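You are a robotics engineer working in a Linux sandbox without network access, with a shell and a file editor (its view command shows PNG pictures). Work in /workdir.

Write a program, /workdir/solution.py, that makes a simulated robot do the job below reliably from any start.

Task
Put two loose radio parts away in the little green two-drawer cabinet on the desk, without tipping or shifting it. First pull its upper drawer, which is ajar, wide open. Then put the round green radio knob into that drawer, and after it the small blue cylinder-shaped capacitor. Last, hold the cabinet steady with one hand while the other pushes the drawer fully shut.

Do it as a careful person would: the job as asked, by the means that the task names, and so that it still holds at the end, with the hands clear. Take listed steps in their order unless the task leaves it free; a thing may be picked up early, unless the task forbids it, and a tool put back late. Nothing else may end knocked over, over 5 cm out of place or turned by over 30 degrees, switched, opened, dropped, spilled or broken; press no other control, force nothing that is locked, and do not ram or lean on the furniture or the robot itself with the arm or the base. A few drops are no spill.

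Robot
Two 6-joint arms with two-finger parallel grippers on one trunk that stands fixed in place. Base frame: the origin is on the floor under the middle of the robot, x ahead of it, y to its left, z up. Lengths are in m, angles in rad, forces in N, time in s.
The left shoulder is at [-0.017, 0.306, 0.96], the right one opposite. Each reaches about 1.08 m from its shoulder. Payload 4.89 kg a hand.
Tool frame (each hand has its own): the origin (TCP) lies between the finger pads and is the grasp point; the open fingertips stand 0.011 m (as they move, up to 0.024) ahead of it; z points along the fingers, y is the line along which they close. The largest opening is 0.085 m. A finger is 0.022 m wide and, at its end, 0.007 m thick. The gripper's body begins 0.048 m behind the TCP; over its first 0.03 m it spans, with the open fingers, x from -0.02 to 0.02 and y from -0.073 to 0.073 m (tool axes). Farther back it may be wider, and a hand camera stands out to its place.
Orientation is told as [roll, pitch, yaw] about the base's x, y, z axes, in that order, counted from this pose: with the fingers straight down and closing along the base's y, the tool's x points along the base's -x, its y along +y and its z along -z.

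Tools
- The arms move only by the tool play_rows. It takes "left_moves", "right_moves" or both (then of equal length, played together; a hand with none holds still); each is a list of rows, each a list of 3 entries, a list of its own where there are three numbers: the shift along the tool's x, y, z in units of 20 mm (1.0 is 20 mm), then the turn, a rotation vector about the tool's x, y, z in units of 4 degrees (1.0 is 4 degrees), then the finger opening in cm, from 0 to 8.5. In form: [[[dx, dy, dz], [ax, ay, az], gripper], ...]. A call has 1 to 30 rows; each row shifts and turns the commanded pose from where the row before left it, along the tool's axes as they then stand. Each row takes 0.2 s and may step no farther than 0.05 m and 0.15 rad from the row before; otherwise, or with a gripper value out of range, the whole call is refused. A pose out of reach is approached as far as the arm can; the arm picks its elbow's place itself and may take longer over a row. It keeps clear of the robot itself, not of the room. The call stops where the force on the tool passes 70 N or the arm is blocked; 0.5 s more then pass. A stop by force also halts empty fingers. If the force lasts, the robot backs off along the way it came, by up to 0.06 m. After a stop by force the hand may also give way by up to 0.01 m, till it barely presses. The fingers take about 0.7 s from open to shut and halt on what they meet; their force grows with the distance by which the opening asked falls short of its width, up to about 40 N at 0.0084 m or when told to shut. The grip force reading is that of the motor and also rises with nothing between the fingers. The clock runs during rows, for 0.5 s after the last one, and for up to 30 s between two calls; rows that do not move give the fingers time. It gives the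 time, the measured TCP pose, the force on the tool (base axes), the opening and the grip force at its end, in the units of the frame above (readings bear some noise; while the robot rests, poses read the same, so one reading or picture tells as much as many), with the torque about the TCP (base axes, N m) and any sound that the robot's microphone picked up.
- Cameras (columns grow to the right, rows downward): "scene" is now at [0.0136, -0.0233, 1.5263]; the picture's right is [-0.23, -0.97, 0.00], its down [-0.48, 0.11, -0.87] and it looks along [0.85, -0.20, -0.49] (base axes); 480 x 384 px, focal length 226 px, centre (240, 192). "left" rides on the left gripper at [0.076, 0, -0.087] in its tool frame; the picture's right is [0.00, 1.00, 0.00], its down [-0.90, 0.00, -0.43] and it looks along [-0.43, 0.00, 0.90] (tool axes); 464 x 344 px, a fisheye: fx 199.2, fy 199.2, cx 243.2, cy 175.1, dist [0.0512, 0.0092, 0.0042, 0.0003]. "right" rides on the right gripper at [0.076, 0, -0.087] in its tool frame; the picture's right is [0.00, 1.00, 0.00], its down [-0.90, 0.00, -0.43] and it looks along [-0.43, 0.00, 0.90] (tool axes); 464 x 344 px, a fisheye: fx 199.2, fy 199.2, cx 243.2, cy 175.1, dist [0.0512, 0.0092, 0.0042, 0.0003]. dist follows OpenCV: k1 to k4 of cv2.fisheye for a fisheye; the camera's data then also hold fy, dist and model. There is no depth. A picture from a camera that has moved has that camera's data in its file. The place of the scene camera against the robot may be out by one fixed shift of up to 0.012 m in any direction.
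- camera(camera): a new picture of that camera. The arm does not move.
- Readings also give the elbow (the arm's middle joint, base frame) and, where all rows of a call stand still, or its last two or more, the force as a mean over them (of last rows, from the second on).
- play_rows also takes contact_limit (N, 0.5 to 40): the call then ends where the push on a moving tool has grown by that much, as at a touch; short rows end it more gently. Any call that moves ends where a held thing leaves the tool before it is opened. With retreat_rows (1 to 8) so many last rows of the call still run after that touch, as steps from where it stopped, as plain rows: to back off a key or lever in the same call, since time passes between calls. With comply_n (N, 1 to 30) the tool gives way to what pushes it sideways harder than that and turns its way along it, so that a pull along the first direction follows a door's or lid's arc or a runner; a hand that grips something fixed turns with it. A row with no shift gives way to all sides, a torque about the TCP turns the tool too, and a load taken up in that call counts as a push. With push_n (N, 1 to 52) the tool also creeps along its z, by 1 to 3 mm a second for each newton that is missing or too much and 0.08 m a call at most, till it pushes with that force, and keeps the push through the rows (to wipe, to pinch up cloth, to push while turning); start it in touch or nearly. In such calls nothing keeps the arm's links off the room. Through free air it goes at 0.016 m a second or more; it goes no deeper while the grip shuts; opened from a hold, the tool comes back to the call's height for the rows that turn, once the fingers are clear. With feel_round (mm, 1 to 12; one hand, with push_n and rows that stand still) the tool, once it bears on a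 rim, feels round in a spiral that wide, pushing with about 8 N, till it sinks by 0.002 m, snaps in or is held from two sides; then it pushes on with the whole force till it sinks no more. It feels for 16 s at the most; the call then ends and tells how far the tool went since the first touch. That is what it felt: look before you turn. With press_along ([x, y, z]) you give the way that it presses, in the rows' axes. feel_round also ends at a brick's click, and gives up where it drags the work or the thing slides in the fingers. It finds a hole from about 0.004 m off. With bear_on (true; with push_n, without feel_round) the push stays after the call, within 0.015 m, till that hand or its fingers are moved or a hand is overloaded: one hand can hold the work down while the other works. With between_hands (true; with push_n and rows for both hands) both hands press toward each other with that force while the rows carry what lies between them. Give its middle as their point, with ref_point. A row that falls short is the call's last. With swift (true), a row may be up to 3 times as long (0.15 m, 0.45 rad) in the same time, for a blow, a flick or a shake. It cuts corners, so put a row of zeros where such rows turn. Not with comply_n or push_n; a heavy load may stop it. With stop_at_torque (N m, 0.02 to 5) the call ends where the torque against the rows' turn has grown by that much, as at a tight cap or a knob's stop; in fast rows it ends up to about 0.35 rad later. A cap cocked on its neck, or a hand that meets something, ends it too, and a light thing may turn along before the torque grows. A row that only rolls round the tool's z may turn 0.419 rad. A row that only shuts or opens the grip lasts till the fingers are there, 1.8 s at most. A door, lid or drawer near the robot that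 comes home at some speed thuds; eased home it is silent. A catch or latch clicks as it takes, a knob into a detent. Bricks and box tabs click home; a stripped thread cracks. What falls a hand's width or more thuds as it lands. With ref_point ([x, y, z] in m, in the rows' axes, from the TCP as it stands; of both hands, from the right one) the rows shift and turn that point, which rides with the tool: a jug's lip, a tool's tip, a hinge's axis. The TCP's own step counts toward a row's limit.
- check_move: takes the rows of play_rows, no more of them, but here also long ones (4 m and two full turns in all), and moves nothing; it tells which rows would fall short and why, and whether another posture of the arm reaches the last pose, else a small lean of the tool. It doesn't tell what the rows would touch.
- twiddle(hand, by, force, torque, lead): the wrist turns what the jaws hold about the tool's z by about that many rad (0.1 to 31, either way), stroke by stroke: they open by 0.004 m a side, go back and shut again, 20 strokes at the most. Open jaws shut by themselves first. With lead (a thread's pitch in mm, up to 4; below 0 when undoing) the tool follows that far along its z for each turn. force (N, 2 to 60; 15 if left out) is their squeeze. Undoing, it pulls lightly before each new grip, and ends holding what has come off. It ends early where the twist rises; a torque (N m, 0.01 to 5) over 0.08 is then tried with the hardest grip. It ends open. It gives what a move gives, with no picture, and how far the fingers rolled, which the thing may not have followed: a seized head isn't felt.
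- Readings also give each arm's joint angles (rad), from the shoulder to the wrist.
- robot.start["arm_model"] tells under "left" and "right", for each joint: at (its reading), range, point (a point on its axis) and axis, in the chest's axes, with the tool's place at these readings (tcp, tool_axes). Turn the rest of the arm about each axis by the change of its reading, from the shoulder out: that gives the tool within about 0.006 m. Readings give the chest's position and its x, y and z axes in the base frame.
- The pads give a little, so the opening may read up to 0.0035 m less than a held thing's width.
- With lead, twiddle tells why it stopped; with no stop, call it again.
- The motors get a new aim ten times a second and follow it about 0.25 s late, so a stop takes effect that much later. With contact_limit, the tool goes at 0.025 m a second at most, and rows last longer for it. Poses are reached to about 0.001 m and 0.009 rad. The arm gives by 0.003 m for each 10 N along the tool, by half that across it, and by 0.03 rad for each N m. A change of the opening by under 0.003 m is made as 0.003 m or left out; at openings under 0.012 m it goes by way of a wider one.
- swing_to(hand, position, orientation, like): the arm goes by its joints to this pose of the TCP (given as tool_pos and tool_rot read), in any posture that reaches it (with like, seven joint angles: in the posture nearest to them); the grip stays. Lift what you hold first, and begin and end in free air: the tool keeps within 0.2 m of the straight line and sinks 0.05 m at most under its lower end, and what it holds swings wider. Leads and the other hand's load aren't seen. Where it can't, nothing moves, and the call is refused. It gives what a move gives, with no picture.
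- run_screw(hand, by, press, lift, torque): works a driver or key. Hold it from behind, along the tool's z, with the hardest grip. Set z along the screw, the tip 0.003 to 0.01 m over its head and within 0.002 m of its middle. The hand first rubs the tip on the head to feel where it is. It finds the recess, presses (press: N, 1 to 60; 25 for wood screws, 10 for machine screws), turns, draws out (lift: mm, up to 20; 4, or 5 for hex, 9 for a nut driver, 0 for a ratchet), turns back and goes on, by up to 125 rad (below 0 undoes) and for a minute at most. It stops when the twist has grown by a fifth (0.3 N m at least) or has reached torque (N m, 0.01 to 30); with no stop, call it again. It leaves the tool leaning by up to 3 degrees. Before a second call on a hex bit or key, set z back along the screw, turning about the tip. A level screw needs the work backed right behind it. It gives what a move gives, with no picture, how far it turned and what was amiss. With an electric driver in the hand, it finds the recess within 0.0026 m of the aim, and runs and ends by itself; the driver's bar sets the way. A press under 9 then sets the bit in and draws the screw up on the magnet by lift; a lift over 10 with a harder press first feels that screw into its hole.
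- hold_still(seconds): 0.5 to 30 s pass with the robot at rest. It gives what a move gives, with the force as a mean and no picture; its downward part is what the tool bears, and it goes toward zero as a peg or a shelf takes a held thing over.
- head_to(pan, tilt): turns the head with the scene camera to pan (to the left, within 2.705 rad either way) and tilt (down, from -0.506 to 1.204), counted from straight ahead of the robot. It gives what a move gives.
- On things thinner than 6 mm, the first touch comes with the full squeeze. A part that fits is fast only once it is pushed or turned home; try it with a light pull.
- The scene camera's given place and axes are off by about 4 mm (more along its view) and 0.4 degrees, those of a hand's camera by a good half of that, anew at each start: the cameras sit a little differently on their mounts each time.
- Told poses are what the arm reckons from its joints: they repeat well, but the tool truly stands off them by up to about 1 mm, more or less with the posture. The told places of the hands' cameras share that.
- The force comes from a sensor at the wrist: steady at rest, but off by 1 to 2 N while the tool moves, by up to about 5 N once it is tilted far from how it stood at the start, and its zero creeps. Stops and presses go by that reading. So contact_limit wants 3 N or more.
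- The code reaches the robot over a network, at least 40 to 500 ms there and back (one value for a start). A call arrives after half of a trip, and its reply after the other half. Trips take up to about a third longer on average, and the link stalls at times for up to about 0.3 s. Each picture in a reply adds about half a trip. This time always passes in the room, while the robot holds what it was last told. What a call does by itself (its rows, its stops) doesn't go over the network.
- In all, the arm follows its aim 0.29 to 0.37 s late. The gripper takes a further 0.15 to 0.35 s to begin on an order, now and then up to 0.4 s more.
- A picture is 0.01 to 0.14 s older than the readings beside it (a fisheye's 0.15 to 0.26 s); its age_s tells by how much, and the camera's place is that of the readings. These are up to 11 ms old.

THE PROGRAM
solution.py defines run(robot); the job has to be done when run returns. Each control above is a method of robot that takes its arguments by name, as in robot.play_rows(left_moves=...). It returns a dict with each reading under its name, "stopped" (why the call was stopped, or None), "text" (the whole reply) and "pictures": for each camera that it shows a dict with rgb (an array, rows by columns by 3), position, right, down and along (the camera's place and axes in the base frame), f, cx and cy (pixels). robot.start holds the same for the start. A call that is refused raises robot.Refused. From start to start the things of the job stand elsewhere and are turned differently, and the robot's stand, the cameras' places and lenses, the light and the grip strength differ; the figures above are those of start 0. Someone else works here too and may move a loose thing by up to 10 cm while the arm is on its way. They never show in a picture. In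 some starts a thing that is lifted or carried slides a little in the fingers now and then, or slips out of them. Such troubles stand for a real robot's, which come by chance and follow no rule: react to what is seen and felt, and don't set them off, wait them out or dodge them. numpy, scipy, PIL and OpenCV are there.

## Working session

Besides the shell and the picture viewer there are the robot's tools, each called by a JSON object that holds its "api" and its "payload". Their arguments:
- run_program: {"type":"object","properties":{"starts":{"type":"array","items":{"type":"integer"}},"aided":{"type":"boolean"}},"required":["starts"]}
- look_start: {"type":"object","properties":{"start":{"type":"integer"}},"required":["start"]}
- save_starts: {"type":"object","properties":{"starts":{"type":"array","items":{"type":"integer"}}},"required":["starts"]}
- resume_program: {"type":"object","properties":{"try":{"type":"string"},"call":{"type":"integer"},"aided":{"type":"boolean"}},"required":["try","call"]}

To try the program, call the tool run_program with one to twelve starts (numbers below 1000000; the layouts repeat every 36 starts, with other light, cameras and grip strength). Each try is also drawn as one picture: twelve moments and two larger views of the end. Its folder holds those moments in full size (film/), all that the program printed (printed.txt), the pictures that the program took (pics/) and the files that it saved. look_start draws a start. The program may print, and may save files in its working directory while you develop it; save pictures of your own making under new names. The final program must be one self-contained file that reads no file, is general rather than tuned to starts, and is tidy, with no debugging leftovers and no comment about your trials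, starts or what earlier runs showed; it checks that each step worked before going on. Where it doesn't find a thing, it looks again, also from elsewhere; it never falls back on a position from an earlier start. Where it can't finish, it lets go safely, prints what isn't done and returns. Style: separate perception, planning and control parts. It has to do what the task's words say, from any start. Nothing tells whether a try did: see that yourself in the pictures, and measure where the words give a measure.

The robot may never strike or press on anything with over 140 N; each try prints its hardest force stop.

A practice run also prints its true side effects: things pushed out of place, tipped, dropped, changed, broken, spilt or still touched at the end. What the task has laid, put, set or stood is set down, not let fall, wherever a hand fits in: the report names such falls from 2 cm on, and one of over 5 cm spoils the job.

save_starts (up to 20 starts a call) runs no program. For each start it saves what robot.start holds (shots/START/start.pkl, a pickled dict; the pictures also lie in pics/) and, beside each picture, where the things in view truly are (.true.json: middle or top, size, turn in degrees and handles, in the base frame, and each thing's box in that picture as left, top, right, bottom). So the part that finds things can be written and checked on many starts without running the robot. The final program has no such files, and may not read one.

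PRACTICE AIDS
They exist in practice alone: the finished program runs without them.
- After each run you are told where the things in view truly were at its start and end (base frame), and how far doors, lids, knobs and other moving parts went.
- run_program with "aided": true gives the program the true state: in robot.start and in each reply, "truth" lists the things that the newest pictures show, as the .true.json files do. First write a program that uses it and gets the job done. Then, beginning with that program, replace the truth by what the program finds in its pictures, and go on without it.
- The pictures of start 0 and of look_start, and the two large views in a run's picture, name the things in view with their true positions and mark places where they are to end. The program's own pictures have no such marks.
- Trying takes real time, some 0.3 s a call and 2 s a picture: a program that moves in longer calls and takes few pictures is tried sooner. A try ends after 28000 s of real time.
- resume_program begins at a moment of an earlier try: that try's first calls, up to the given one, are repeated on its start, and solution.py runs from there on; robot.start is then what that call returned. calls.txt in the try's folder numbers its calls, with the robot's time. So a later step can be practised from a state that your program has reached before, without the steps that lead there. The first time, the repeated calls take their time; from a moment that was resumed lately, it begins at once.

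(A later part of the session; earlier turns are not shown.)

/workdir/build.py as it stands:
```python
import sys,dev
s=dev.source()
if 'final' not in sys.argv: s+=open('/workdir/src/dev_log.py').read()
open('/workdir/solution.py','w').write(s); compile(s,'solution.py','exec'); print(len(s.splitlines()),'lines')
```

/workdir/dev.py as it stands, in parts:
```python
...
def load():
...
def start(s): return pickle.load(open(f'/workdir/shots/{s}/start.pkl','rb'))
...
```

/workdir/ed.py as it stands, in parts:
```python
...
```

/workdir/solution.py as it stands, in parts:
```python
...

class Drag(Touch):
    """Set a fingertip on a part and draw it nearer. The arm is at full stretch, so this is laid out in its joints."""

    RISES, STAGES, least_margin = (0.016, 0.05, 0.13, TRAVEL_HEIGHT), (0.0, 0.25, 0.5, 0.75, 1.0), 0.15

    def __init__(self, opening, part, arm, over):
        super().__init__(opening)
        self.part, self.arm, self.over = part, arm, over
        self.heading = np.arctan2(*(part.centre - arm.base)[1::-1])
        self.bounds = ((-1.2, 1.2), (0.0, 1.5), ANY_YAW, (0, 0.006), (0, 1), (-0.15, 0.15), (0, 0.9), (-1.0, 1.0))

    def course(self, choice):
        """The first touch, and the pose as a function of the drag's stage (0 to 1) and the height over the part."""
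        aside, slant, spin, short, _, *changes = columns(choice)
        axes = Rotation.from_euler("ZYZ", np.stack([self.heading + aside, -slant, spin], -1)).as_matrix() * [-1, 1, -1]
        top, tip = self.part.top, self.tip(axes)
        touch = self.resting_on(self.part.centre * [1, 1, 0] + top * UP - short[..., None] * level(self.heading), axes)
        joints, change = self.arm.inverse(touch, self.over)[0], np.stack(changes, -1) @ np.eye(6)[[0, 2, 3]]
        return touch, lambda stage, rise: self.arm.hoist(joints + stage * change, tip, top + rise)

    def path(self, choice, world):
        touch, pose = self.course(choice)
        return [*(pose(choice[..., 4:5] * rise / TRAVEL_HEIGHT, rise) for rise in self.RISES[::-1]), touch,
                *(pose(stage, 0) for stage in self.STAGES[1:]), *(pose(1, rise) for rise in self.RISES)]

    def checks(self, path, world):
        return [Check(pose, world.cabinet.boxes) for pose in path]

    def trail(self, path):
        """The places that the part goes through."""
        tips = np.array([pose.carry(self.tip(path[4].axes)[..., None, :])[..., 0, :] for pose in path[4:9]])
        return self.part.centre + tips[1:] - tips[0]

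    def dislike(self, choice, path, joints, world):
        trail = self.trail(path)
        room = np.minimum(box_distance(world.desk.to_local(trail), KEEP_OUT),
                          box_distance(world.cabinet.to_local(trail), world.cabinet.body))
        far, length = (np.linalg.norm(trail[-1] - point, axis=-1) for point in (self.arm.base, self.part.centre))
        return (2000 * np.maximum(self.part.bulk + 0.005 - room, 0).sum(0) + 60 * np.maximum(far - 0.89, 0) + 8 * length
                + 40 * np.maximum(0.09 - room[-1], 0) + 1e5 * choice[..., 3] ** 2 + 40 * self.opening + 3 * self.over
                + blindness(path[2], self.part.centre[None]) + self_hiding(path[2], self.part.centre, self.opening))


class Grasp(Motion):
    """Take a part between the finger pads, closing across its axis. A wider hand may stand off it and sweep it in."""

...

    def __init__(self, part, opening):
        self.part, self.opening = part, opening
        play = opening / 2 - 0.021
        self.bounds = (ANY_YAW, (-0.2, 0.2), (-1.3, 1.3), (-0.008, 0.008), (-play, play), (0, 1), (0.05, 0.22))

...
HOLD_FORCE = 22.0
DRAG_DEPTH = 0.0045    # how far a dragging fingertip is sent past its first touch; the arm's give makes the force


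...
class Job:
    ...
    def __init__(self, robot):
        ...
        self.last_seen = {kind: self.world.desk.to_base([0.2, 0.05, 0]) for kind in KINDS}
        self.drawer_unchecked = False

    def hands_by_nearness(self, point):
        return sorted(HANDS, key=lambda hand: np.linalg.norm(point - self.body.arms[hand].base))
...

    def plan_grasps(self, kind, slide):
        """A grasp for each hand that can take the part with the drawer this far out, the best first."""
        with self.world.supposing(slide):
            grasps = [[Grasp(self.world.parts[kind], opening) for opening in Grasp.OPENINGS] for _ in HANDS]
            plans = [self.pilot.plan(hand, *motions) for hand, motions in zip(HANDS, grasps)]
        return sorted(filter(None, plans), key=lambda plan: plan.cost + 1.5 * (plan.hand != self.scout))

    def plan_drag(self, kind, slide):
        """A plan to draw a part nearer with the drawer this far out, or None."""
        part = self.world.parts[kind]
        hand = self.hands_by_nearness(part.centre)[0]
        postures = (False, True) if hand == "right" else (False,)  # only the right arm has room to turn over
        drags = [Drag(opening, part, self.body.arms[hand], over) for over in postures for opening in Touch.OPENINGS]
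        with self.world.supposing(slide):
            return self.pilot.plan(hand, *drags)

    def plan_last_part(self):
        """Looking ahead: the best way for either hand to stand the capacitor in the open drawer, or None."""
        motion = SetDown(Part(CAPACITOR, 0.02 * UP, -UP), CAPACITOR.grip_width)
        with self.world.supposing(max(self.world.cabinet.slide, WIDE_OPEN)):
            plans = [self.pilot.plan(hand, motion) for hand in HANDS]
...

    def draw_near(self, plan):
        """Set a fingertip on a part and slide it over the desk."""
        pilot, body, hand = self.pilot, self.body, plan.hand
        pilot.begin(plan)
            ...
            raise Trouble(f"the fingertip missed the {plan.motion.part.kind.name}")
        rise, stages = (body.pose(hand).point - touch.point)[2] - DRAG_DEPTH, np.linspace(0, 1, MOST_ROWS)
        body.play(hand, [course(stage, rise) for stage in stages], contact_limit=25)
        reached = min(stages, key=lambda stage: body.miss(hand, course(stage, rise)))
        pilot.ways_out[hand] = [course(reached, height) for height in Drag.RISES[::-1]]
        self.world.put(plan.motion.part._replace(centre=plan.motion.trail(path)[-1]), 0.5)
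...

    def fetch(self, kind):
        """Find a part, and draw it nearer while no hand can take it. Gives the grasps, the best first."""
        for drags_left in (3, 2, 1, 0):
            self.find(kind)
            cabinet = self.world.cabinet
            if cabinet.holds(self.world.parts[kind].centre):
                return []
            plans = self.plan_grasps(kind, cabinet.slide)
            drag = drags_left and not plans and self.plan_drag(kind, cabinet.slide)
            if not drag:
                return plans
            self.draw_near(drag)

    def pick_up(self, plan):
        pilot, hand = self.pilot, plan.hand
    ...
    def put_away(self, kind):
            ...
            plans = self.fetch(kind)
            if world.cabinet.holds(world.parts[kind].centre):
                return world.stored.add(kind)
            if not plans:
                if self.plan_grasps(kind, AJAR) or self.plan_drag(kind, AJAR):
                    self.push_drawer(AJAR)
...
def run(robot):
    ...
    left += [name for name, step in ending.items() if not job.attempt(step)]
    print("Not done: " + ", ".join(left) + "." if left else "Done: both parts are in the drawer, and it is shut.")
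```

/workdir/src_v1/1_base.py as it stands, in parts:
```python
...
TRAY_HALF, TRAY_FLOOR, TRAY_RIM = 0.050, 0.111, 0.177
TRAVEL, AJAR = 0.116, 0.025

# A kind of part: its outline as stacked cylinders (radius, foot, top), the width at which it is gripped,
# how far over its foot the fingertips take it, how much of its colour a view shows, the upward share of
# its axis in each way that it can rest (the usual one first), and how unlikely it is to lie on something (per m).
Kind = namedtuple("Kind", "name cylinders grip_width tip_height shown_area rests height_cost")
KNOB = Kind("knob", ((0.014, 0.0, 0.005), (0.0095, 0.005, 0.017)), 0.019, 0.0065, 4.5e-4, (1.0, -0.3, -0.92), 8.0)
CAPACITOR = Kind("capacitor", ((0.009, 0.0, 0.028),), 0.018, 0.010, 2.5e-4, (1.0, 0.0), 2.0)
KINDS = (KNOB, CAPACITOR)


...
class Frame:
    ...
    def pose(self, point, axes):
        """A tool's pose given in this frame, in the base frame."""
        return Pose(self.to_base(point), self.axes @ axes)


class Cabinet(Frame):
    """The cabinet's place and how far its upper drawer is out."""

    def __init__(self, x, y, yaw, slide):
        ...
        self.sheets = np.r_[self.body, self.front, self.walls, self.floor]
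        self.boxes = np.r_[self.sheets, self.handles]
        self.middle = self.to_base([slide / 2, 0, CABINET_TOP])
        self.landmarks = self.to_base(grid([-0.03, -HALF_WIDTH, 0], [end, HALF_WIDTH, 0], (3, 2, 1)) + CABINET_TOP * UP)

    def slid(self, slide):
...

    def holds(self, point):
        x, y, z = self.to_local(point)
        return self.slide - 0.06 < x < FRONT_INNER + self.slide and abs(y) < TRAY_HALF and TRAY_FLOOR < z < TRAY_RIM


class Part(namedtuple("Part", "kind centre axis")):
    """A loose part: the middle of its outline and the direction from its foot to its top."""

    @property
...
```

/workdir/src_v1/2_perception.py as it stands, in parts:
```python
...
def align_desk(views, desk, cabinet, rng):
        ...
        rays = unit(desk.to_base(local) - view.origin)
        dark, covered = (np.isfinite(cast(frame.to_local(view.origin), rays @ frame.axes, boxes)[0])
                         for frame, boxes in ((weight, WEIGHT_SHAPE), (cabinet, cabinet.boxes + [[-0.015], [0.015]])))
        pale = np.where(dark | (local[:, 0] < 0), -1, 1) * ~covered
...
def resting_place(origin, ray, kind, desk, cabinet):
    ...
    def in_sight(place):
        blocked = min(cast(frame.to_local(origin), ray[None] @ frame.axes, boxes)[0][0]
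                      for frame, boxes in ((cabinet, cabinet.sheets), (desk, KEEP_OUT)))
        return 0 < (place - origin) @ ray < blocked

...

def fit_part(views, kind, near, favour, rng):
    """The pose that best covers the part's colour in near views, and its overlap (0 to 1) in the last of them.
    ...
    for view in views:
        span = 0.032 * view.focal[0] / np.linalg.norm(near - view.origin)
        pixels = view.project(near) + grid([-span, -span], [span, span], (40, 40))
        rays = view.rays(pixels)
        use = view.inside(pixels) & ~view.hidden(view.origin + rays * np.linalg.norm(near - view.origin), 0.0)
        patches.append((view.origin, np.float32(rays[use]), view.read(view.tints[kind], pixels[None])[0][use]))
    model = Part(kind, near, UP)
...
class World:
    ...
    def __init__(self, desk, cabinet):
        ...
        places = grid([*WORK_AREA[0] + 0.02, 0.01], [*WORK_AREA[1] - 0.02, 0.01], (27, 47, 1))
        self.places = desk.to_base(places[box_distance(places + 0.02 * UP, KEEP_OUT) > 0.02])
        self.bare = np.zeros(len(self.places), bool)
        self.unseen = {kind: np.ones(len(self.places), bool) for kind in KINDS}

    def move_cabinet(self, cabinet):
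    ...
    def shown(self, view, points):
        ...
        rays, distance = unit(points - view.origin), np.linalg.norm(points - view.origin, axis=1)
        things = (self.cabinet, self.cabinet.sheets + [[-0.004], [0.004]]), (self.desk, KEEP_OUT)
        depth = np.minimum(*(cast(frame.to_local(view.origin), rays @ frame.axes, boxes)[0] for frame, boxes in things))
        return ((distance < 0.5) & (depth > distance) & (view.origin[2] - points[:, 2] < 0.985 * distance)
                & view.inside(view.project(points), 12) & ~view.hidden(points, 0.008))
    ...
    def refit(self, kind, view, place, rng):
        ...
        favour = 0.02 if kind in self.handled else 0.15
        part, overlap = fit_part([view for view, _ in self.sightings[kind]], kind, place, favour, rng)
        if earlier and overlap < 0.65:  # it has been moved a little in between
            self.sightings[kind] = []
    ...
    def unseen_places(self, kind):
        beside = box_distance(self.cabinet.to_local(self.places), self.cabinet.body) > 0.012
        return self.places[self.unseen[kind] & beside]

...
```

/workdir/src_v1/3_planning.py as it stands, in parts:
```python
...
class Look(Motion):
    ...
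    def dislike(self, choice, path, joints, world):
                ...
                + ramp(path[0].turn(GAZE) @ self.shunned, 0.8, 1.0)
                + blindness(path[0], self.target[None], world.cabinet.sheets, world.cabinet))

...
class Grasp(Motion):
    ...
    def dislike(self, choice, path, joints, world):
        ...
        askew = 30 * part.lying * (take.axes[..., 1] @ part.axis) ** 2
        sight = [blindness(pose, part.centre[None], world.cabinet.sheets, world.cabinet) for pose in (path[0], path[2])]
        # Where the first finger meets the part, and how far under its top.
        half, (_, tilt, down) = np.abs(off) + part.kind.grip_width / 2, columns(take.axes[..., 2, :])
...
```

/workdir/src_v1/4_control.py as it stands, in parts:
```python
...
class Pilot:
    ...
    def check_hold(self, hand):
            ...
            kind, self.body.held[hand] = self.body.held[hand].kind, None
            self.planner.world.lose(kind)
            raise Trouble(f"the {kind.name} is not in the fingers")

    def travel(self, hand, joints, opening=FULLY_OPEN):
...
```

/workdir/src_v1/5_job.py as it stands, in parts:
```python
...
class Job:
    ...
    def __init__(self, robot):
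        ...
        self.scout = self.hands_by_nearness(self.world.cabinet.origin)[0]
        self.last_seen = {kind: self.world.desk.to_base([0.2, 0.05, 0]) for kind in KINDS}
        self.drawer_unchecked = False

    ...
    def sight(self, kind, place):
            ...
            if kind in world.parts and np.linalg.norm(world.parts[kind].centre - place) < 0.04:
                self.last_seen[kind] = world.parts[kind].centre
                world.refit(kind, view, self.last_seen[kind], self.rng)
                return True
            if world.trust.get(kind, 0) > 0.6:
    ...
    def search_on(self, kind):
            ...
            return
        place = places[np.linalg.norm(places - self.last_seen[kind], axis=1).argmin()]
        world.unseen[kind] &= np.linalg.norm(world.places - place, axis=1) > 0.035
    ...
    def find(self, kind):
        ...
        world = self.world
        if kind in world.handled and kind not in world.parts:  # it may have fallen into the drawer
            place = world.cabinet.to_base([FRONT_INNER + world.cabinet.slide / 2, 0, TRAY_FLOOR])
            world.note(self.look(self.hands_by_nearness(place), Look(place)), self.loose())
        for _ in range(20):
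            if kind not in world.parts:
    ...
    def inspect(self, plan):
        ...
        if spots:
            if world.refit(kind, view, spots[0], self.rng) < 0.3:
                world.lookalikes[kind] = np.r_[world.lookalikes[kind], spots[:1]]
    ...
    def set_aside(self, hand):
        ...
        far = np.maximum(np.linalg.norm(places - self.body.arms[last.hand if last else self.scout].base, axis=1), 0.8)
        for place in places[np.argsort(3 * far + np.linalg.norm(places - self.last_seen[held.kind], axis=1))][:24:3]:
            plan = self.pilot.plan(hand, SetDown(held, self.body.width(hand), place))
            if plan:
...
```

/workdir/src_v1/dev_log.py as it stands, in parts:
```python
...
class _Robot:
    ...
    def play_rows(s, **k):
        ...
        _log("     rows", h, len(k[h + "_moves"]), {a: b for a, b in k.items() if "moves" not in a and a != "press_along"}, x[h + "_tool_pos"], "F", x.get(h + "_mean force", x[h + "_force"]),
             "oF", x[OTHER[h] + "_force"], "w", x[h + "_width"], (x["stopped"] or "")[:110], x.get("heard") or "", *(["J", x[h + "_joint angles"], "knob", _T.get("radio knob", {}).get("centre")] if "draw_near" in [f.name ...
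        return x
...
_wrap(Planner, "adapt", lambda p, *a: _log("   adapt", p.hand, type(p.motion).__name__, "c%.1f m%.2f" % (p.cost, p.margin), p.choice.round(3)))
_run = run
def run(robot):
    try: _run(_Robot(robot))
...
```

```bash
cd /workdir; cat > e8.py <<'E'
from ed import *
sub(1,'''TRAVEL, AJAR = 0.116, 0.025
''','''TRAVEL, AJAR, TRAY_BACK = 0.116, 0.025, -0.060
HOLLOW_BODY = np.array([                   # the body, less the mouth in which the open drawer's rear end stays
    [[-HALF_LENGTH, -HALF_WIDTH, 0.0], [0.05, HALF_WIDTH, CABINET_TOP]],
    [[0.05, -HALF_WIDTH, 0.0], [HALF_LENGTH, HALF_WIDTH, TRAY_FLOOR]],
    [[0.05, -HALF_WIDTH, FRONT_TOP], [HALF_LENGTH, HALF_WIDTH, CABINET_TOP]],
    [[0.05, TRAY_HALF, 0.0], [HALF_LENGTH, HALF_WIDTH, CABINET_TOP]],
    [[0.05, -HALF_WIDTH, 0.0], [HALF_LENGTH, -TRAY_HALF, CABINET_TOP]]])
''')
sub(1,'''        return Pose(self.to_base(point), self.axes @ axes)
''','''        return Pose(self.to_base(point), self.axes @ axes)

    def depth(self, origin, rays, boxes):
        """How far rays in the base frame go until they meet boxes given in this frame."""
        return cast(self.to_local(origin), rays @ self.axes, boxes)[0]
''')
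sub(1,'''        self.boxes = np.r_[self.sheets, self.handles]
''','''        self.boxes = np.r_[self.sheets, self.handles]
        self.screens = np.r_[HOLLOW_BODY, self.sheets[1:]]
        self.tray = np.array([[TRAY_BACK + slide, -TRAY_HALF, TRAY_FLOOR], [end, TRAY_HALF, TRAY_RIM]])
''')
between(1,'''    def holds(self, point):
''','''

class Part(''','''    def holds(self, point):
        return box_distance(self.to_local(point), [self.tray]) < 0
''')
sub(2,'''        dark, covered = (np.isfinite(cast(frame.to_local(view.origin), rays @ frame.axes, boxes)[0])
''','''        dark, covered = (np.isfinite(frame.depth(view.origin, rays, boxes))
''')
sub(2,'''        blocked = min(cast(frame.to_local(origin), ray[None] @ frame.axes, boxes)[0][0]
                      for frame, boxes in ((cabinet, cabinet.sheets), (desk, KEEP_OUT)))
''','''        blocked = min(cabinet.depth(origin, ray[None], cabinet.screens), desk.depth(origin, ray[None], KEEP_OUT))[0]
''')
sub(2,'def fit_part(views, kind, near, favour, rng):','def fit_part(views, kind, near, cabinet, favour, rng):')
sub(2,'''        span = 0.032 * view.focal[0] / np.linalg.norm(near - view.origin)
''','''        distance = np.linalg.norm(near - view.origin)
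        span = 0.032 * view.focal[0] / distance
''')
sub(2,'''        use = view.inside(pixels) & ~view.hidden(view.origin + rays * np.linalg.norm(near - view.origin), 0.0)
''','''        use = (view.inside(pixels) & ~view.hidden(view.origin + rays * distance, 0.0)
               & (cabinet.depth(view.origin, rays, cabinet.screens) > distance - 0.02))
''')
sub(2,'''        part, overlap = fit_part([view for view, _ in self.sightings[kind]], kind, place, favour, rng)
''','''        part, overlap = fit_part([view for view, _ in self.sightings[kind]], kind, place, self.cabinet, favour, rng)
''')
sub(2,'''        self.places = desk.to_base(places[box_distance(places + 0.02 * UP, KEEP_OUT) > 0.02])
        self.bare = np.zeros(len(self.places), bool)
        self.unseen = {kind: np.ones(len(self.places), bool) for kind in KINDS}
''','''        self.desk_places = desk.to_base(places[box_distance(places + 0.02 * UP, KEEP_OUT) > 0.02])
        self.bare = np.zeros(len(self.places), bool)
        self.unseen = {kind: np.ones(len(self.places), bool) for kind in KINDS}
        self.last_known = dict.fromkeys(KINDS, desk.to_base([0.2, 0.05, 0]))

    @property
    def places(self):
        """Where a loose part is looked for: on the desk and on the drawer's floor."""
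        low, high = self.cabinet.tray + [[0.015], [-0.015]]
        return np.r_[self.desk_places, self.cabinet.to_base(grid(low, high, (5, 3, 1)))]
''')
sub(2,'''        things = (self.cabinet, self.cabinet.sheets + [[-0.004], [0.004]]), (self.desk, KEEP_OUT)
        depth = np.minimum(*(cast(frame.to_local(view.origin), rays @ frame.axes, boxes)[0] for frame, boxes in things))
''','''        depth = np.minimum(self.cabinet.depth(view.origin, rays, self.cabinet.screens + [[-0.004], [0.004]]),
                           self.desk.depth(view.origin, rays, KEEP_OUT))
''')
sub(2,'''        beside = box_distance(self.cabinet.to_local(self.places), self.cabinet.body) > 0.012
''','''        beside = box_distance(self.cabinet.to_local(self.places), self.cabinet.screens) > 0.011
''')
sub(3,'self.target[None], world.cabinet.sheets','self.target[None], world.cabinet.screens')
sub(3,'''        sight = [blindness(pose, part.centre[None], world.cabinet.sheets, world.cabinet) for pose in (path[0], path[2])]
''','''        sight = [blindness(pose, part.centre[None], world.cabinet.screens, world.cabinet) for pose in path[::2]]
''')
sub(4,'''            self.planner.world.lose(kind)
''','''            self.planner.world.lose(kind)
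            self.planner.world.last_known[kind] = self.body.pose(hand).point
''')
sub(5,'''        self.last_seen = {kind: self.world.desk.to_base([0.2, 0.05, 0]) for kind in KINDS}
''','')
sub(5,'''                self.last_seen[kind] = world.parts[kind].centre
                world.refit(kind, view, self.last_seen[kind], self.rng)
''','''                world.last_known[kind] = world.parts[kind].centre
                world.refit(kind, view, world.last_known[kind], self.rng)
''')
sub(5,'np.linalg.norm(places - self.last_seen[kind], axis=1).argmin()','np.linalg.norm((places - world.last_known[kind])[:, :2], axis=1).argmin()')
sub(5,'''        for place in places[np.argsort(3 * far + np.linalg.norm(places - self.last_seen[held.kind], axis=1))][:24:3]:
''','''        moved = np.linalg.norm(places - self.world.last_known[held.kind], axis=1)
        for place in places[np.argsort(3 * far + moved)][:24:3]:
''')
sub(5,'''        if kind in world.handled and kind not in world.parts:  # it may have fallen into the drawer
            place = world.cabinet.to_base([FRONT_INNER + world.cabinet.slide / 2, 0, TRAY_FLOOR])
            world.note(self.look(self.hands_by_nearness(place), Look(place)), self.loose())
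''','')
E
python e8.py
cat > t_dr3.py <<'E'
from dev import *
import cv2,json,lay
S=load(); rng=np.random.default_rng(0)
cab=S.Cabinet(0.769,-0.337,np.radians(173-90),0.1122)
f=lay.desk_true(21); desk=S.Frame(*lay.to_base(f,[0,-.253,0])[:2],f[2])
for f in sorted(glob.glob('runs/032_start346017/pics/*_right.png')):
    n=int(f.split('/')[-1][:3])
    if n<35 or n>200: continue
    j=json.load(open(f[:-4]+'.json')); j['rgb']=cv2.imread(f)[...,::-1]
    v=S.View(j,(np.full((1,3),9.),np.zeros(1)))
    for k in S.KINDS:
      for l,p in S.spot_parts(v,k,desk,cab):
        if cab.holds(p):
            part,o=S.fit_part([v],k,p,cab,.02,rng); print(n,k.name,'%.2f'%l,cab.to_local(p).round(3),'fit %.2f'%o,cab.to_local(part.centre).round(3),part.axis.round(1))
E
export OMP_NUM_THREADS=1 OPENBLAS_NUM_THREADS=1; timeout 400 python t_dr3.py
```

```text
82 knob 0.21 [0.076 0.022 0.119] fit 0.75 [0.069 0.025 0.123] [ 0.5  0.8 -0.3]
91 knob 0.87 [0.07  0.017 0.119] fit 0.66 [0.068 0.015 0.119] [0. 0. 1.]
100 knob 0.85 [0.062 0.021 0.119] fit 0.83 [0.066 0.023 0.123] [-0.4 -0.9 -0.3]
138 knob 0.23 [0.076 0.021 0.119] fit 0.67 [0.068 0.022 0.123] [-0.5 -0.8 -0.3]
154 knob 0.17 [ 0.181 -0.038  0.119] fit 0.27 [ 0.177 -0.04   0.123] [-0.9 -0.2 -0.3]
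158 knob 0.95 [0.072 0.024 0.119] fit 0.72 [0.067 0.024 0.123] [-0.4 -0.9 -0.3]
177 knob 0.54 [0.073 0.027 0.119] fit 0.76 [0.064 0.03  0.12 ] [0. 0. 1.]
194 knob 0.29 [0.075 0.021 0.119] fit 0.72 [0.067 0.021 0.124] [-0.4 -0.9 -0.3]
```

```bash
cd /workdir; cat > e9.py <<'E'
from ed import *
between(3,'class Drag(Touch):','class Grasp(Motion):','''class Drag(Touch):
    """Set a fingertip on a part and slide it along.

    course gives the first touch, and the pose as a function of the drag's stage (0 to 1) and the height over
    the part. The fingertip is sent a depth past its first touch; the arm's give turns that into a force.
    """

    STAGES = (0.25, 0.5, 0.75, 1.0)

    def __init__(self, opening, part):
        super().__init__(opening)
        self.part = part

    def path(self, choice, world):
        touch, pose = self.course(choice)
        return [*(pose(choice[..., 4:5] * rise / self.rises[-1], rise) for rise in self.rises[::-1]), touch,
                *(pose(stage, 0) for stage in self.STAGES), *(pose(1, rise) for rise in self.rises)]

    def checks(self, path, world):
        return [Check(pose, world.cabinet.boxes) for pose in path]

    def trail(self, path):
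        """The places that the part goes through."""
        tips = np.array([pose.carry(self.tip(path[4].axes)[..., None, :])[..., 0, :] for pose in path[4:9]])
        return self.part.centre + tips[1:] - tips[0]


class DragNearer(Drag):
    """Draw a part on the desk toward the arm. That is at full stretch, so this is laid out in its joints."""

    rises, depth, least_margin = (0.016, 0.05, 0.13, TRAVEL_HEIGHT), 0.0045, 0.15

    def __init__(self, opening, part, arm, over):
        super().__init__(opening, part)
        self.arm, self.over = arm, over
        self.heading = np.arctan2(*(part.centre - arm.base)[1::-1])
        self.bounds = ((-1.2, 1.2), (0.0, 1.5), ANY_YAW, (0, 0.006), (0, 1), (-0.15, 0.15), (0, 0.9), (-1.0, 1.0))

    def course(self, choice):
        aside, slant, spin, short, _, *changes = columns(choice)
        axes = Rotation.from_euler("ZYZ", np.stack([self.heading + aside, -slant, spin], -1)).as_matrix() * [-1, 1, -1]
        top, tip = self.part.top, self.tip(axes)
        touch = self.resting_on(self.part.centre * [1, 1, 0] + top * UP - short[..., None] * level(self.heading), axes)
        joints, change = self.arm.inverse(touch, self.over)[0], np.stack(changes, -1) @ np.eye(6)[[0, 2, 3]]
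        return touch, lambda stage, rise: self.arm.hoist(joints + stage * change, tip, top + rise)

    def dislike(self, choice, path, joints, world):
        trail = self.trail(path)
        room = np.minimum(box_distance(world.desk.to_local(trail), KEEP_OUT),
                          box_distance(world.cabinet.to_local(trail), world.cabinet.body))
        far, length = (np.linalg.norm(trail[-1] - point, axis=-1) for point in (self.arm.base, self.part.centre))
        return (2000 * np.maximum(self.part.bulk + 0.005 - room, 0).sum(0) + 60 * np.maximum(far - 0.89, 0) + 8 * length
                + 40 * np.maximum(0.09 - room[-1], 0) + 1e5 * choice[..., 3] ** 2 + 40 * self.opening + 3 * self.over
                + blindness(path[2], self.part.centre[None]) + self_hiding(path[2], self.part.centre, self.opening))


class DragInDrawer(Drag):
    """Draw a part in the drawer away from the walls, lightly, so that the cabinet does not tip."""

    rises, depth, least_margin = (0.012, 0.04, 0.08, 0.125), 0.0007, 0.3
    bounds = (ANY_YAW, (-0.9, 0.9), (-1.0, 1.0), (0.4, 1), (0, 1), (0, 1), (0, 0.006))

    def __init__(self, part, cabinet):
        super().__init__(0.0, part)
        self.way = (cabinet.to_base([FRONT_INNER + cabinet.slide / 2, 0, 0]) - part.centre) * [1, 1, 0]

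    def course(self, choice):
        yaw, roll, pitch, far, _, share, short = columns(choice)
        place = self.part.centre * [1, 1, 0] + self.part.top * UP + short[..., None] * unit(self.way)
        touch = self.resting_on(place, orient(yaw, roll, pitch))
        out = way_out(touch, share)
        return touch, lambda stage, rise: touch.moved(stage * far[..., None] * self.way + rise * out / out[..., 2:])

    def checks(self, path, world):
        return [Check(pose, np.r_[world.cabinet.screens, world.cabinet.handles]) for pose in path]

    def dislike(self, choice, path, joints, world):
        return (5 * (1 - choice[..., 3]) + 1e5 * choice[..., 6] ** 2 + lean(path[4]) ** 2
                + self_hiding(path[2], self.part.centre, self.opening))


''')
sub(3,'''        play = opening / 2 - 0.021
''','''        play = max(opening / 2 - 0.021, 0)
''')
sub(4,'''DRAG_DEPTH = 0.0045    # how far a dragging fingertip is sent past its first touch; the arm's give makes the force
''','')
between(5,'    def plan_grasps(self, kind, slide):','    def plan_last_part(self):','''    def plan_grasps(self, kind, slide):
        """A grasp for each hand that can take the part with the drawer this far out, the best first."""
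        part = self.world.parts[kind]
        openings = [2 * part.radius + 0.012] if self.world.cabinet.holds(part.centre) else Grasp.OPENINGS
        with self.world.supposing(slide):
            plans = [self.pilot.plan(hand, *(Grasp(part, opening) for opening in openings)) for hand in HANDS]
        return sorted(filter(None, plans), key=lambda plan: plan.cost + 1.5 * (plan.hand != self.scout))

    def plan_drag(self, kind, slide):
        """A plan to draw a part to where it is easier to take, with the drawer this far out; or None."""
        part, cabinet = self.world.parts[kind], self.world.cabinet
        hand = self.hands_by_nearness(part.centre)[0]
        if cabinet.holds(part.centre):
            return self.pilot.plan(hand, DragInDrawer(part, cabinet))
        postures = (False, True) if hand == "right" else (False,)  # only the right arm has room to turn over
        with self.world.supposing(slide):
            return self.pilot.plan(hand, *(DragNearer(opening, part, self.body.arms[hand], over)
                                           for over in postures for opening in Touch.OPENINGS))

''')
sub(5,'''    def draw_near(self, plan):
        """Set a fingertip on a part and slide it over the desk."""
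''','''    def drag(self, plan):
        """Set a fingertip on a part and slide it along."""
''')
sub(5,'- DRAG_DEPTH, np.linspace','- plan.motion.depth, np.linspace')
sub(5,'for height in Drag.RISES[::-1]]','for height in plan.motion.rises[::-1]]')
between(5,'    def fetch(self, kind):','    def pick_up(self, plan):','''    def fetch(self, kind):
        """Find a part, and drag it while no hand can take it. Gives the grasps, the best first."""
        for drags_left in (3, 2, 1, 0):
            self.find(kind)
            slide = self.world.cabinet.slide
            plans = self.plan_grasps(kind, slide)
            drag = drags_left and not plans and self.plan_drag(kind, slide)
            if not drag:
                return plans
            self.drag(drag)

''')
sub(5,'''            if world.cabinet.holds(world.parts[kind].centre):
                return world.stored.add(kind)
            if not plans:
''','''            if not plans and world.cabinet.holds(world.parts[kind].centre):
                self.flaws.append(f"the {kind.name} fell into the drawer and could not be taken up to be set down")
                return world.stored.add(kind)
            if not plans:
''')
sub(5,'''        self.drawer_unchecked = False

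    def hands_by''','''        self.drawer_unchecked, self.flaws = False, []

    def hands_by''')
sub(5,'''    print("Not done: " + ", ".join(left) + "." if left else "Done: both parts are in the drawer, and it is shut.")''',
'''    print("Not done: " + ", ".join(left) + "." if left else "Both parts are in the drawer, and it is shut.")
    for flaw in job.flaws:
        print(f"Not as asked: {flaw}.")''')
s=open('src/dev_log.py').read().replace('draw_near','drag')
s=s.replace('_run = run\n','''import os as _o
_DROP = set(__DROP__)
_sd = Job.set_down
def _drop(self, plan):
    k = plan.motion.held.kind.name
    if plan.motion.place is None and k in _DROP:
        _DROP.discard(k); _log("FORCED DROP", k)
        self.body.grip(plan.hand, 0.045); self.body.grip(plan.hand, 0.0)
    return _sd(self, plan)
Job.set_down = _drop
_run = run
''')
open('src/dev_log.py','w').write(s)
b=open('build.py').read().replace("read()\nopen","read().replace('__DROP__',repr([a for a in sys.argv if a in('knob','capacitor')]))\nopen")
open('build.py','w').write(b)
E
python e9.py && python build.py knob capacitor && grep -n "_DROP = " solution.py
cat > t_ovl.py <<'E'
from dev import *
S=load(); rng=np.random.default_rng(0)
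o={}
for r in sys.argv[1:]:
  for f in sorted(glob.glob(f'runs/{r}*/shots.pkl')):
    d=start(int(f.split('start')[1].split('/')[0])%36); arms=mk_arms(S,d)
    for i,sh in enumerate(pickle.load(open(f,'rb'))):
        if 'sight' not in sh['who'] : continue
        v=S.View(sh['pic'],rd_balls(S,arms,sh['reading'])).remounted(sh['mount']); cab=S.Cabinet(*sh['cab']); desk=S.Frame(*sh['desk'])
        for k,n in ((S.KNOB,'radio knob'),(S.CAPACITOR,'capacitor')):
            t=sh['truth'].get(n)
            for l,p in S.spot_parts(v,k,desk,cab):
                if np.linalg.norm(p-v.origin)>.36: continue
                true=t is not None and np.linalg.norm(p-t['centre'])<.02
                part,ov=S.fit_part([v],k,p,cab,.02,rng)
                o.setdefault((k.name,bool(cab.holds(p)),bool(true)),[]).append((round(ov,2),round(l,2),round(1e3*np.linalg.norm(part.centre-t['centre'])) if true else -1))
for k in sorted(o): print(k,len(o[k]),[tuple(map(float,x)) for x in (sorted(o[k])[:8] if k[2] else sorted(o[k])[-8:])])
E
export OMP_NUM_THREADS=1 OPENBLAS_NUM_THREADS=1; timeout 400 python t_ovl.py 028 029 030
```

```text
2208 lines
2194:_DROP = set(['knob', 'capacitor'])
('capacitor', False, False) 5 [(0.27, 0.16, -1.0), (0.28, 0.62, -1.0), (0.36, 0.48, -1.0), (0.47, 0.41, -1.0), (0.47, 0.96, -1.0)]
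('capacitor', False, True) 46 [(0.41, 0.92, 7.0), (0.43, 0.52, 6.0), (0.45, 0.75, 7.0), (0.49, 0.97, 6.0), (0.5, 0.98, 7.0), (0.52, 0.97, 7.0), (0.55, 0.5, 7.0), (0.55, 0.6, 3.0)]
('capacitor', True, True) 21 [(0.27, 0.1, 2.0), (0.27, 0.14, 2.0), (0.29, 0.16, 1.0), (0.3, 0.2, 2.0), (0.35, 0.18, 3.0), (0.36, 0.18, 2.0), (0.39, 0.37, 1.0), (0.41, 0.13, 2.0)]
('knob', False, True) 22 [(0.69, 0.75, 6.0), (0.69, 0.77, 3.0), (0.71, 0.73, 7.0), (0.73, 0.9, 6.0), (0.74, 0.92, 1.0), (0.75, 0.84, 7.0), (0.75, 0.91, 1.0), (0.75, 0.93, 6.0)]
('knob', True, False) 2 [(0.27, 0.28, -1.0), (0.31, 0.38, -1.0)]
('knob', True, True) 48 [(0.46, 0.6, 2.0), (0.47, 0.51, 6.0), (0.47, 0.67, 6.0), (0.52, 0.75, 3.0), (0.57, 0.5, 1.0), (0.57, 0.62, 2.0), (0.6, 0.76, 1.0), (0.62, 0.84, 3.0)]
```

```bash
cd /workdir; cat > e10.py <<'E'
from ed import *
between(1,'# A kind of part: its outline','KINDS = (KNOB','''# A kind of part: its outline as stacked cylinders (radius, foot, top), the width at which it is gripped,
# how far over its foot the fingertips take it, how much of its colour a view shows, how well its outline
# must overlap that colour, the upward share of its axis in each way that it can rest (the usual one first),
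# and how unlikely it is to lie on something (per m).
Kind = namedtuple("Kind", "name cylinders grip_width tip_height shown_area least_overlap rests height_cost")
KNOB = Kind("knob", ((0.014, 0, 0.005), (0.0095, 0.005, 0.017)), 0.019, 0.0065, 4.5e-4, 0.38, (1, -0.3, -0.92), 8)
CAPACITOR = Kind("capacitor", ((0.009, 0, 0.028),), 0.018, 0.010, 2.5e-4, 0.25, (1, 0), 2)
''')
sub(5,'''                world.refit(kind, view, world.last_known[kind], self.rng)
                return True
            if world.trust.get(kind, 0) > 0.6:
''','''                if world.refit(kind, view, world.last_known[kind], self.rng) > kind.least_overlap:
                    return True
                world.forget(kind)
            if world.trust.get(kind, 0) > 0.6:
''')
sub(5,'self.rng) < 0.3:','self.rng) < kind.least_overlap:')
E
python e10.py && python build.py knob capacitor
```

```text
2210 lines
```

{"api": "run_program", "payload": {"starts": [39,44,57], "aided": true}}

```text
start 39: the program ran to its end; ended at 527 s after 135 calls; force stops 0; side effects: knob was dropped, not set down; radio knob was let fall 10 cm into its place; picture: runs/033_start39/film.png
truly, at the start (base frame, m): upper card file drawer middle [0.716, -0.39, 0.869], slid to 0.025 (shut 0.0, open 0.116); inside of the upper card file drawer top [0.72, -0.378, 0.846], turned -18.0 degrees; capacitor middle [0.73, -0.15, 0.755], turned -90.0 degrees; card file middle [0.731, -0.345, 0.835], turned -18.0 degrees
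truly, at the end (base frame, m): upper card file drawer middle [0.69, -0.47, 0.869], slid to 0.1087 (shut 0.0, open 0.116); inside of the upper card file drawer top [0.694, -0.458, 0.846], turned -18.0 degrees; capacitor middle [0.73, -0.15, 0.755], turned -90.0 degrees; card file middle [0.731, -0.345, 0.835], turned -18.0 degrees
truly, parts that move: upper card file drawer slides from 0 (shut) to 116 (open) mm: 25 at the start, 25 to 108.7 on the way, 108.7 at the end; lower card file drawer slides from 0 (shut) to 116 (open) mm: 0 at the start, 0 to 0 on the way, 0 at the end; desk light switch turns from 0 (shut) to 44 (open) degrees: 44 at the start, 44 to 44 on the way, 44 at the end; weather board reset key slides from 0 (shut) to 3 (open) mm: -0 at the start, -0 to -0 on the way, -0 at the end; adding machine total key slides from 0 (shut) to 3 (open) mm: -0 at the start, -0 to -0 on the way, -0 at the end; adding machine minus key slides from 0 (shut) to 3 (open) mm: -0 at the start, -0 to -0 on the way, -0 at the end; adding machine three key slides from 0 (shut) to 3 (open) mm: -0 at the start, -0 to -0 on the way, -0 at the end; swivel chair seat turns from 0 (shut) to 360 (open) degrees: 0 at the start, 0 to 0 on the way, 0 at the end
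Trying again: the knob is not in the fingers.
Trying again: the knob is no longer where it was.
Trying again: the knob is no longer where it was.
Trying again: the knob is no longer where it was.
Trying again: the knob is no longer where it was.
Not done: put the knob in, put the capacitor in, shut the drawer.
pictures 31 real 1164 s

start 44: the program ran to its end; ended at 541 s after 153 calls; force stops 0; side effects: knob was dropped, not set down; radio knob was let fall 12 cm into its place; picture: runs/033_start44/film.png
truly, at the start (base frame, m): upper card file drawer middle [0.762, -0.339, 0.869], slid to 0.025 (shut 0.0, open 0.116); capacitor middle [0.73, -0.15, 0.755], turned -90.0 degrees; card file middle [0.759, -0.386, 0.835], turned 176.0 degrees
truly, at the end (base frame, m): upper card file drawer middle [0.767, -0.249, 0.869], slid to 0.1145 (shut 0.0, open 0.116); radio knob middle [0.748, -0.222, 0.857], turned 78.0 degrees; inside of the upper card file drawer top [0.767, -0.262, 0.846], turned 176.0 degrees; capacitor middle [0.783, -0.282, 0.855], turned -175.0 degrees; card file middle [0.759, -0.385, 0.835], turned 176.0 degrees
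truly, parts that move: upper card file drawer slides from 0 (shut) to 116 (open) mm: 25 at the start, 25 to 114.5 on the way, 114.5 at the end; lower card file drawer slides from 0 (shut) to 116 (open) mm: 0 at the start, 0 to 0 on the way, 0 at the end; desk light switch turns from 0 (shut) to 44 (open) degrees: 44 at the start, 44 to 44 on the way, 44 at the end; weather board reset key slides from 0 (shut) to 3 (open) mm: -0 at the start, -0 to -0 on the way, -0 at the end; adding machine total key slides from 0 (shut) to 3 (open) mm: -0 at the start, -0 to -0 on the way, -0 at the end; adding machine minus key slides from 0 (shut) to 3 (open) mm: -0 at the start, -0 to -0 on the way, -0 at the end; adding machine three key slides from 0 (shut) to 3 (open) mm: -0 at the start, -0 to -0 on the way, -0 at the end; adding machine plus key slides from 0 (shut) to 3 (open) mm: -0 at the start, -0 to -0 on the way, -0 at the end
Trying again: the knob is not in the fingers.
Trying again: the capacitor is no longer where it was.
Trying again: the capacitor is not in the fingers.
Trying again: the capacitor has to be taken another way.
Trying again: the capacitor has to be taken another way.
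Trying again: the capacitor has to be taken another way.
Not done: put the capacitor in, shut the drawer.
pictures 32 real 1160 s

start 57: the program ran to its end; ended at 580 s after 183 calls; force stops 0; side effects: none; picture: runs/033_start57/film.png
truly, at the start (base frame, m): upper card file drawer middle [0.775, -0.29, 0.869], slid to 0.025 (shut 0.0, open 0.116); capacitor middle [0.73, -0.15, 0.755], turned -90.0 degrees; card file middle [0.769, -0.337, 0.835], turned 173.0 degrees
truly, at the end (base frame, m): upper card file drawer middle [0.772, -0.315, 0.869], slid to 0.0 (shut 0.0, open 0.116); inside of the upper card file drawer top [0.77, -0.328, 0.846], turned 173.0 degrees; card file middle [0.769, -0.337, 0.835], turned 173.0 degrees
truly, parts that move: upper card file drawer slides from 0 (shut) to 116 (open) mm: 25 at the start, -0 to 109.6 on the way, 0 at the end; lower card file drawer slides from 0 (shut) to 116 (open) mm: 0 at the start, 0 to 0 on the way, 0 at the end; desk light switch turns from 0 (shut) to 44 (open) degrees: 44 at the start, 44 to 44 on the way, 44 at the end; adding machine total key slides from 0 (shut) to 3 (open) mm: -0 at the start, -0 to -0 on the way, -0 at the end; adding machine minus key slides from 0 (shut) to 3 (open) mm: -0 at the start, -0 to -0 on the way, -0 at the end; adding machine three key slides from 0 (shut) to 3 (open) mm: -0 at the start, -0 to -0 on the way, -0 at the end; adding machine clear key slides from 0 (shut) to 3 (open) mm: -0 at the start, -0 to -0 on the way, -0 at the end; adding machine six key slides from 0 (shut) to 3 (open) mm: -0 at the start, -0 to -0 on the way, -0 at the end
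Trying again: the knob is not in the fingers.
Trying again: the capacitor is not in the fingers.
Both parts are in the drawer, and it is shut.
pictures 34 real 1244 s
```

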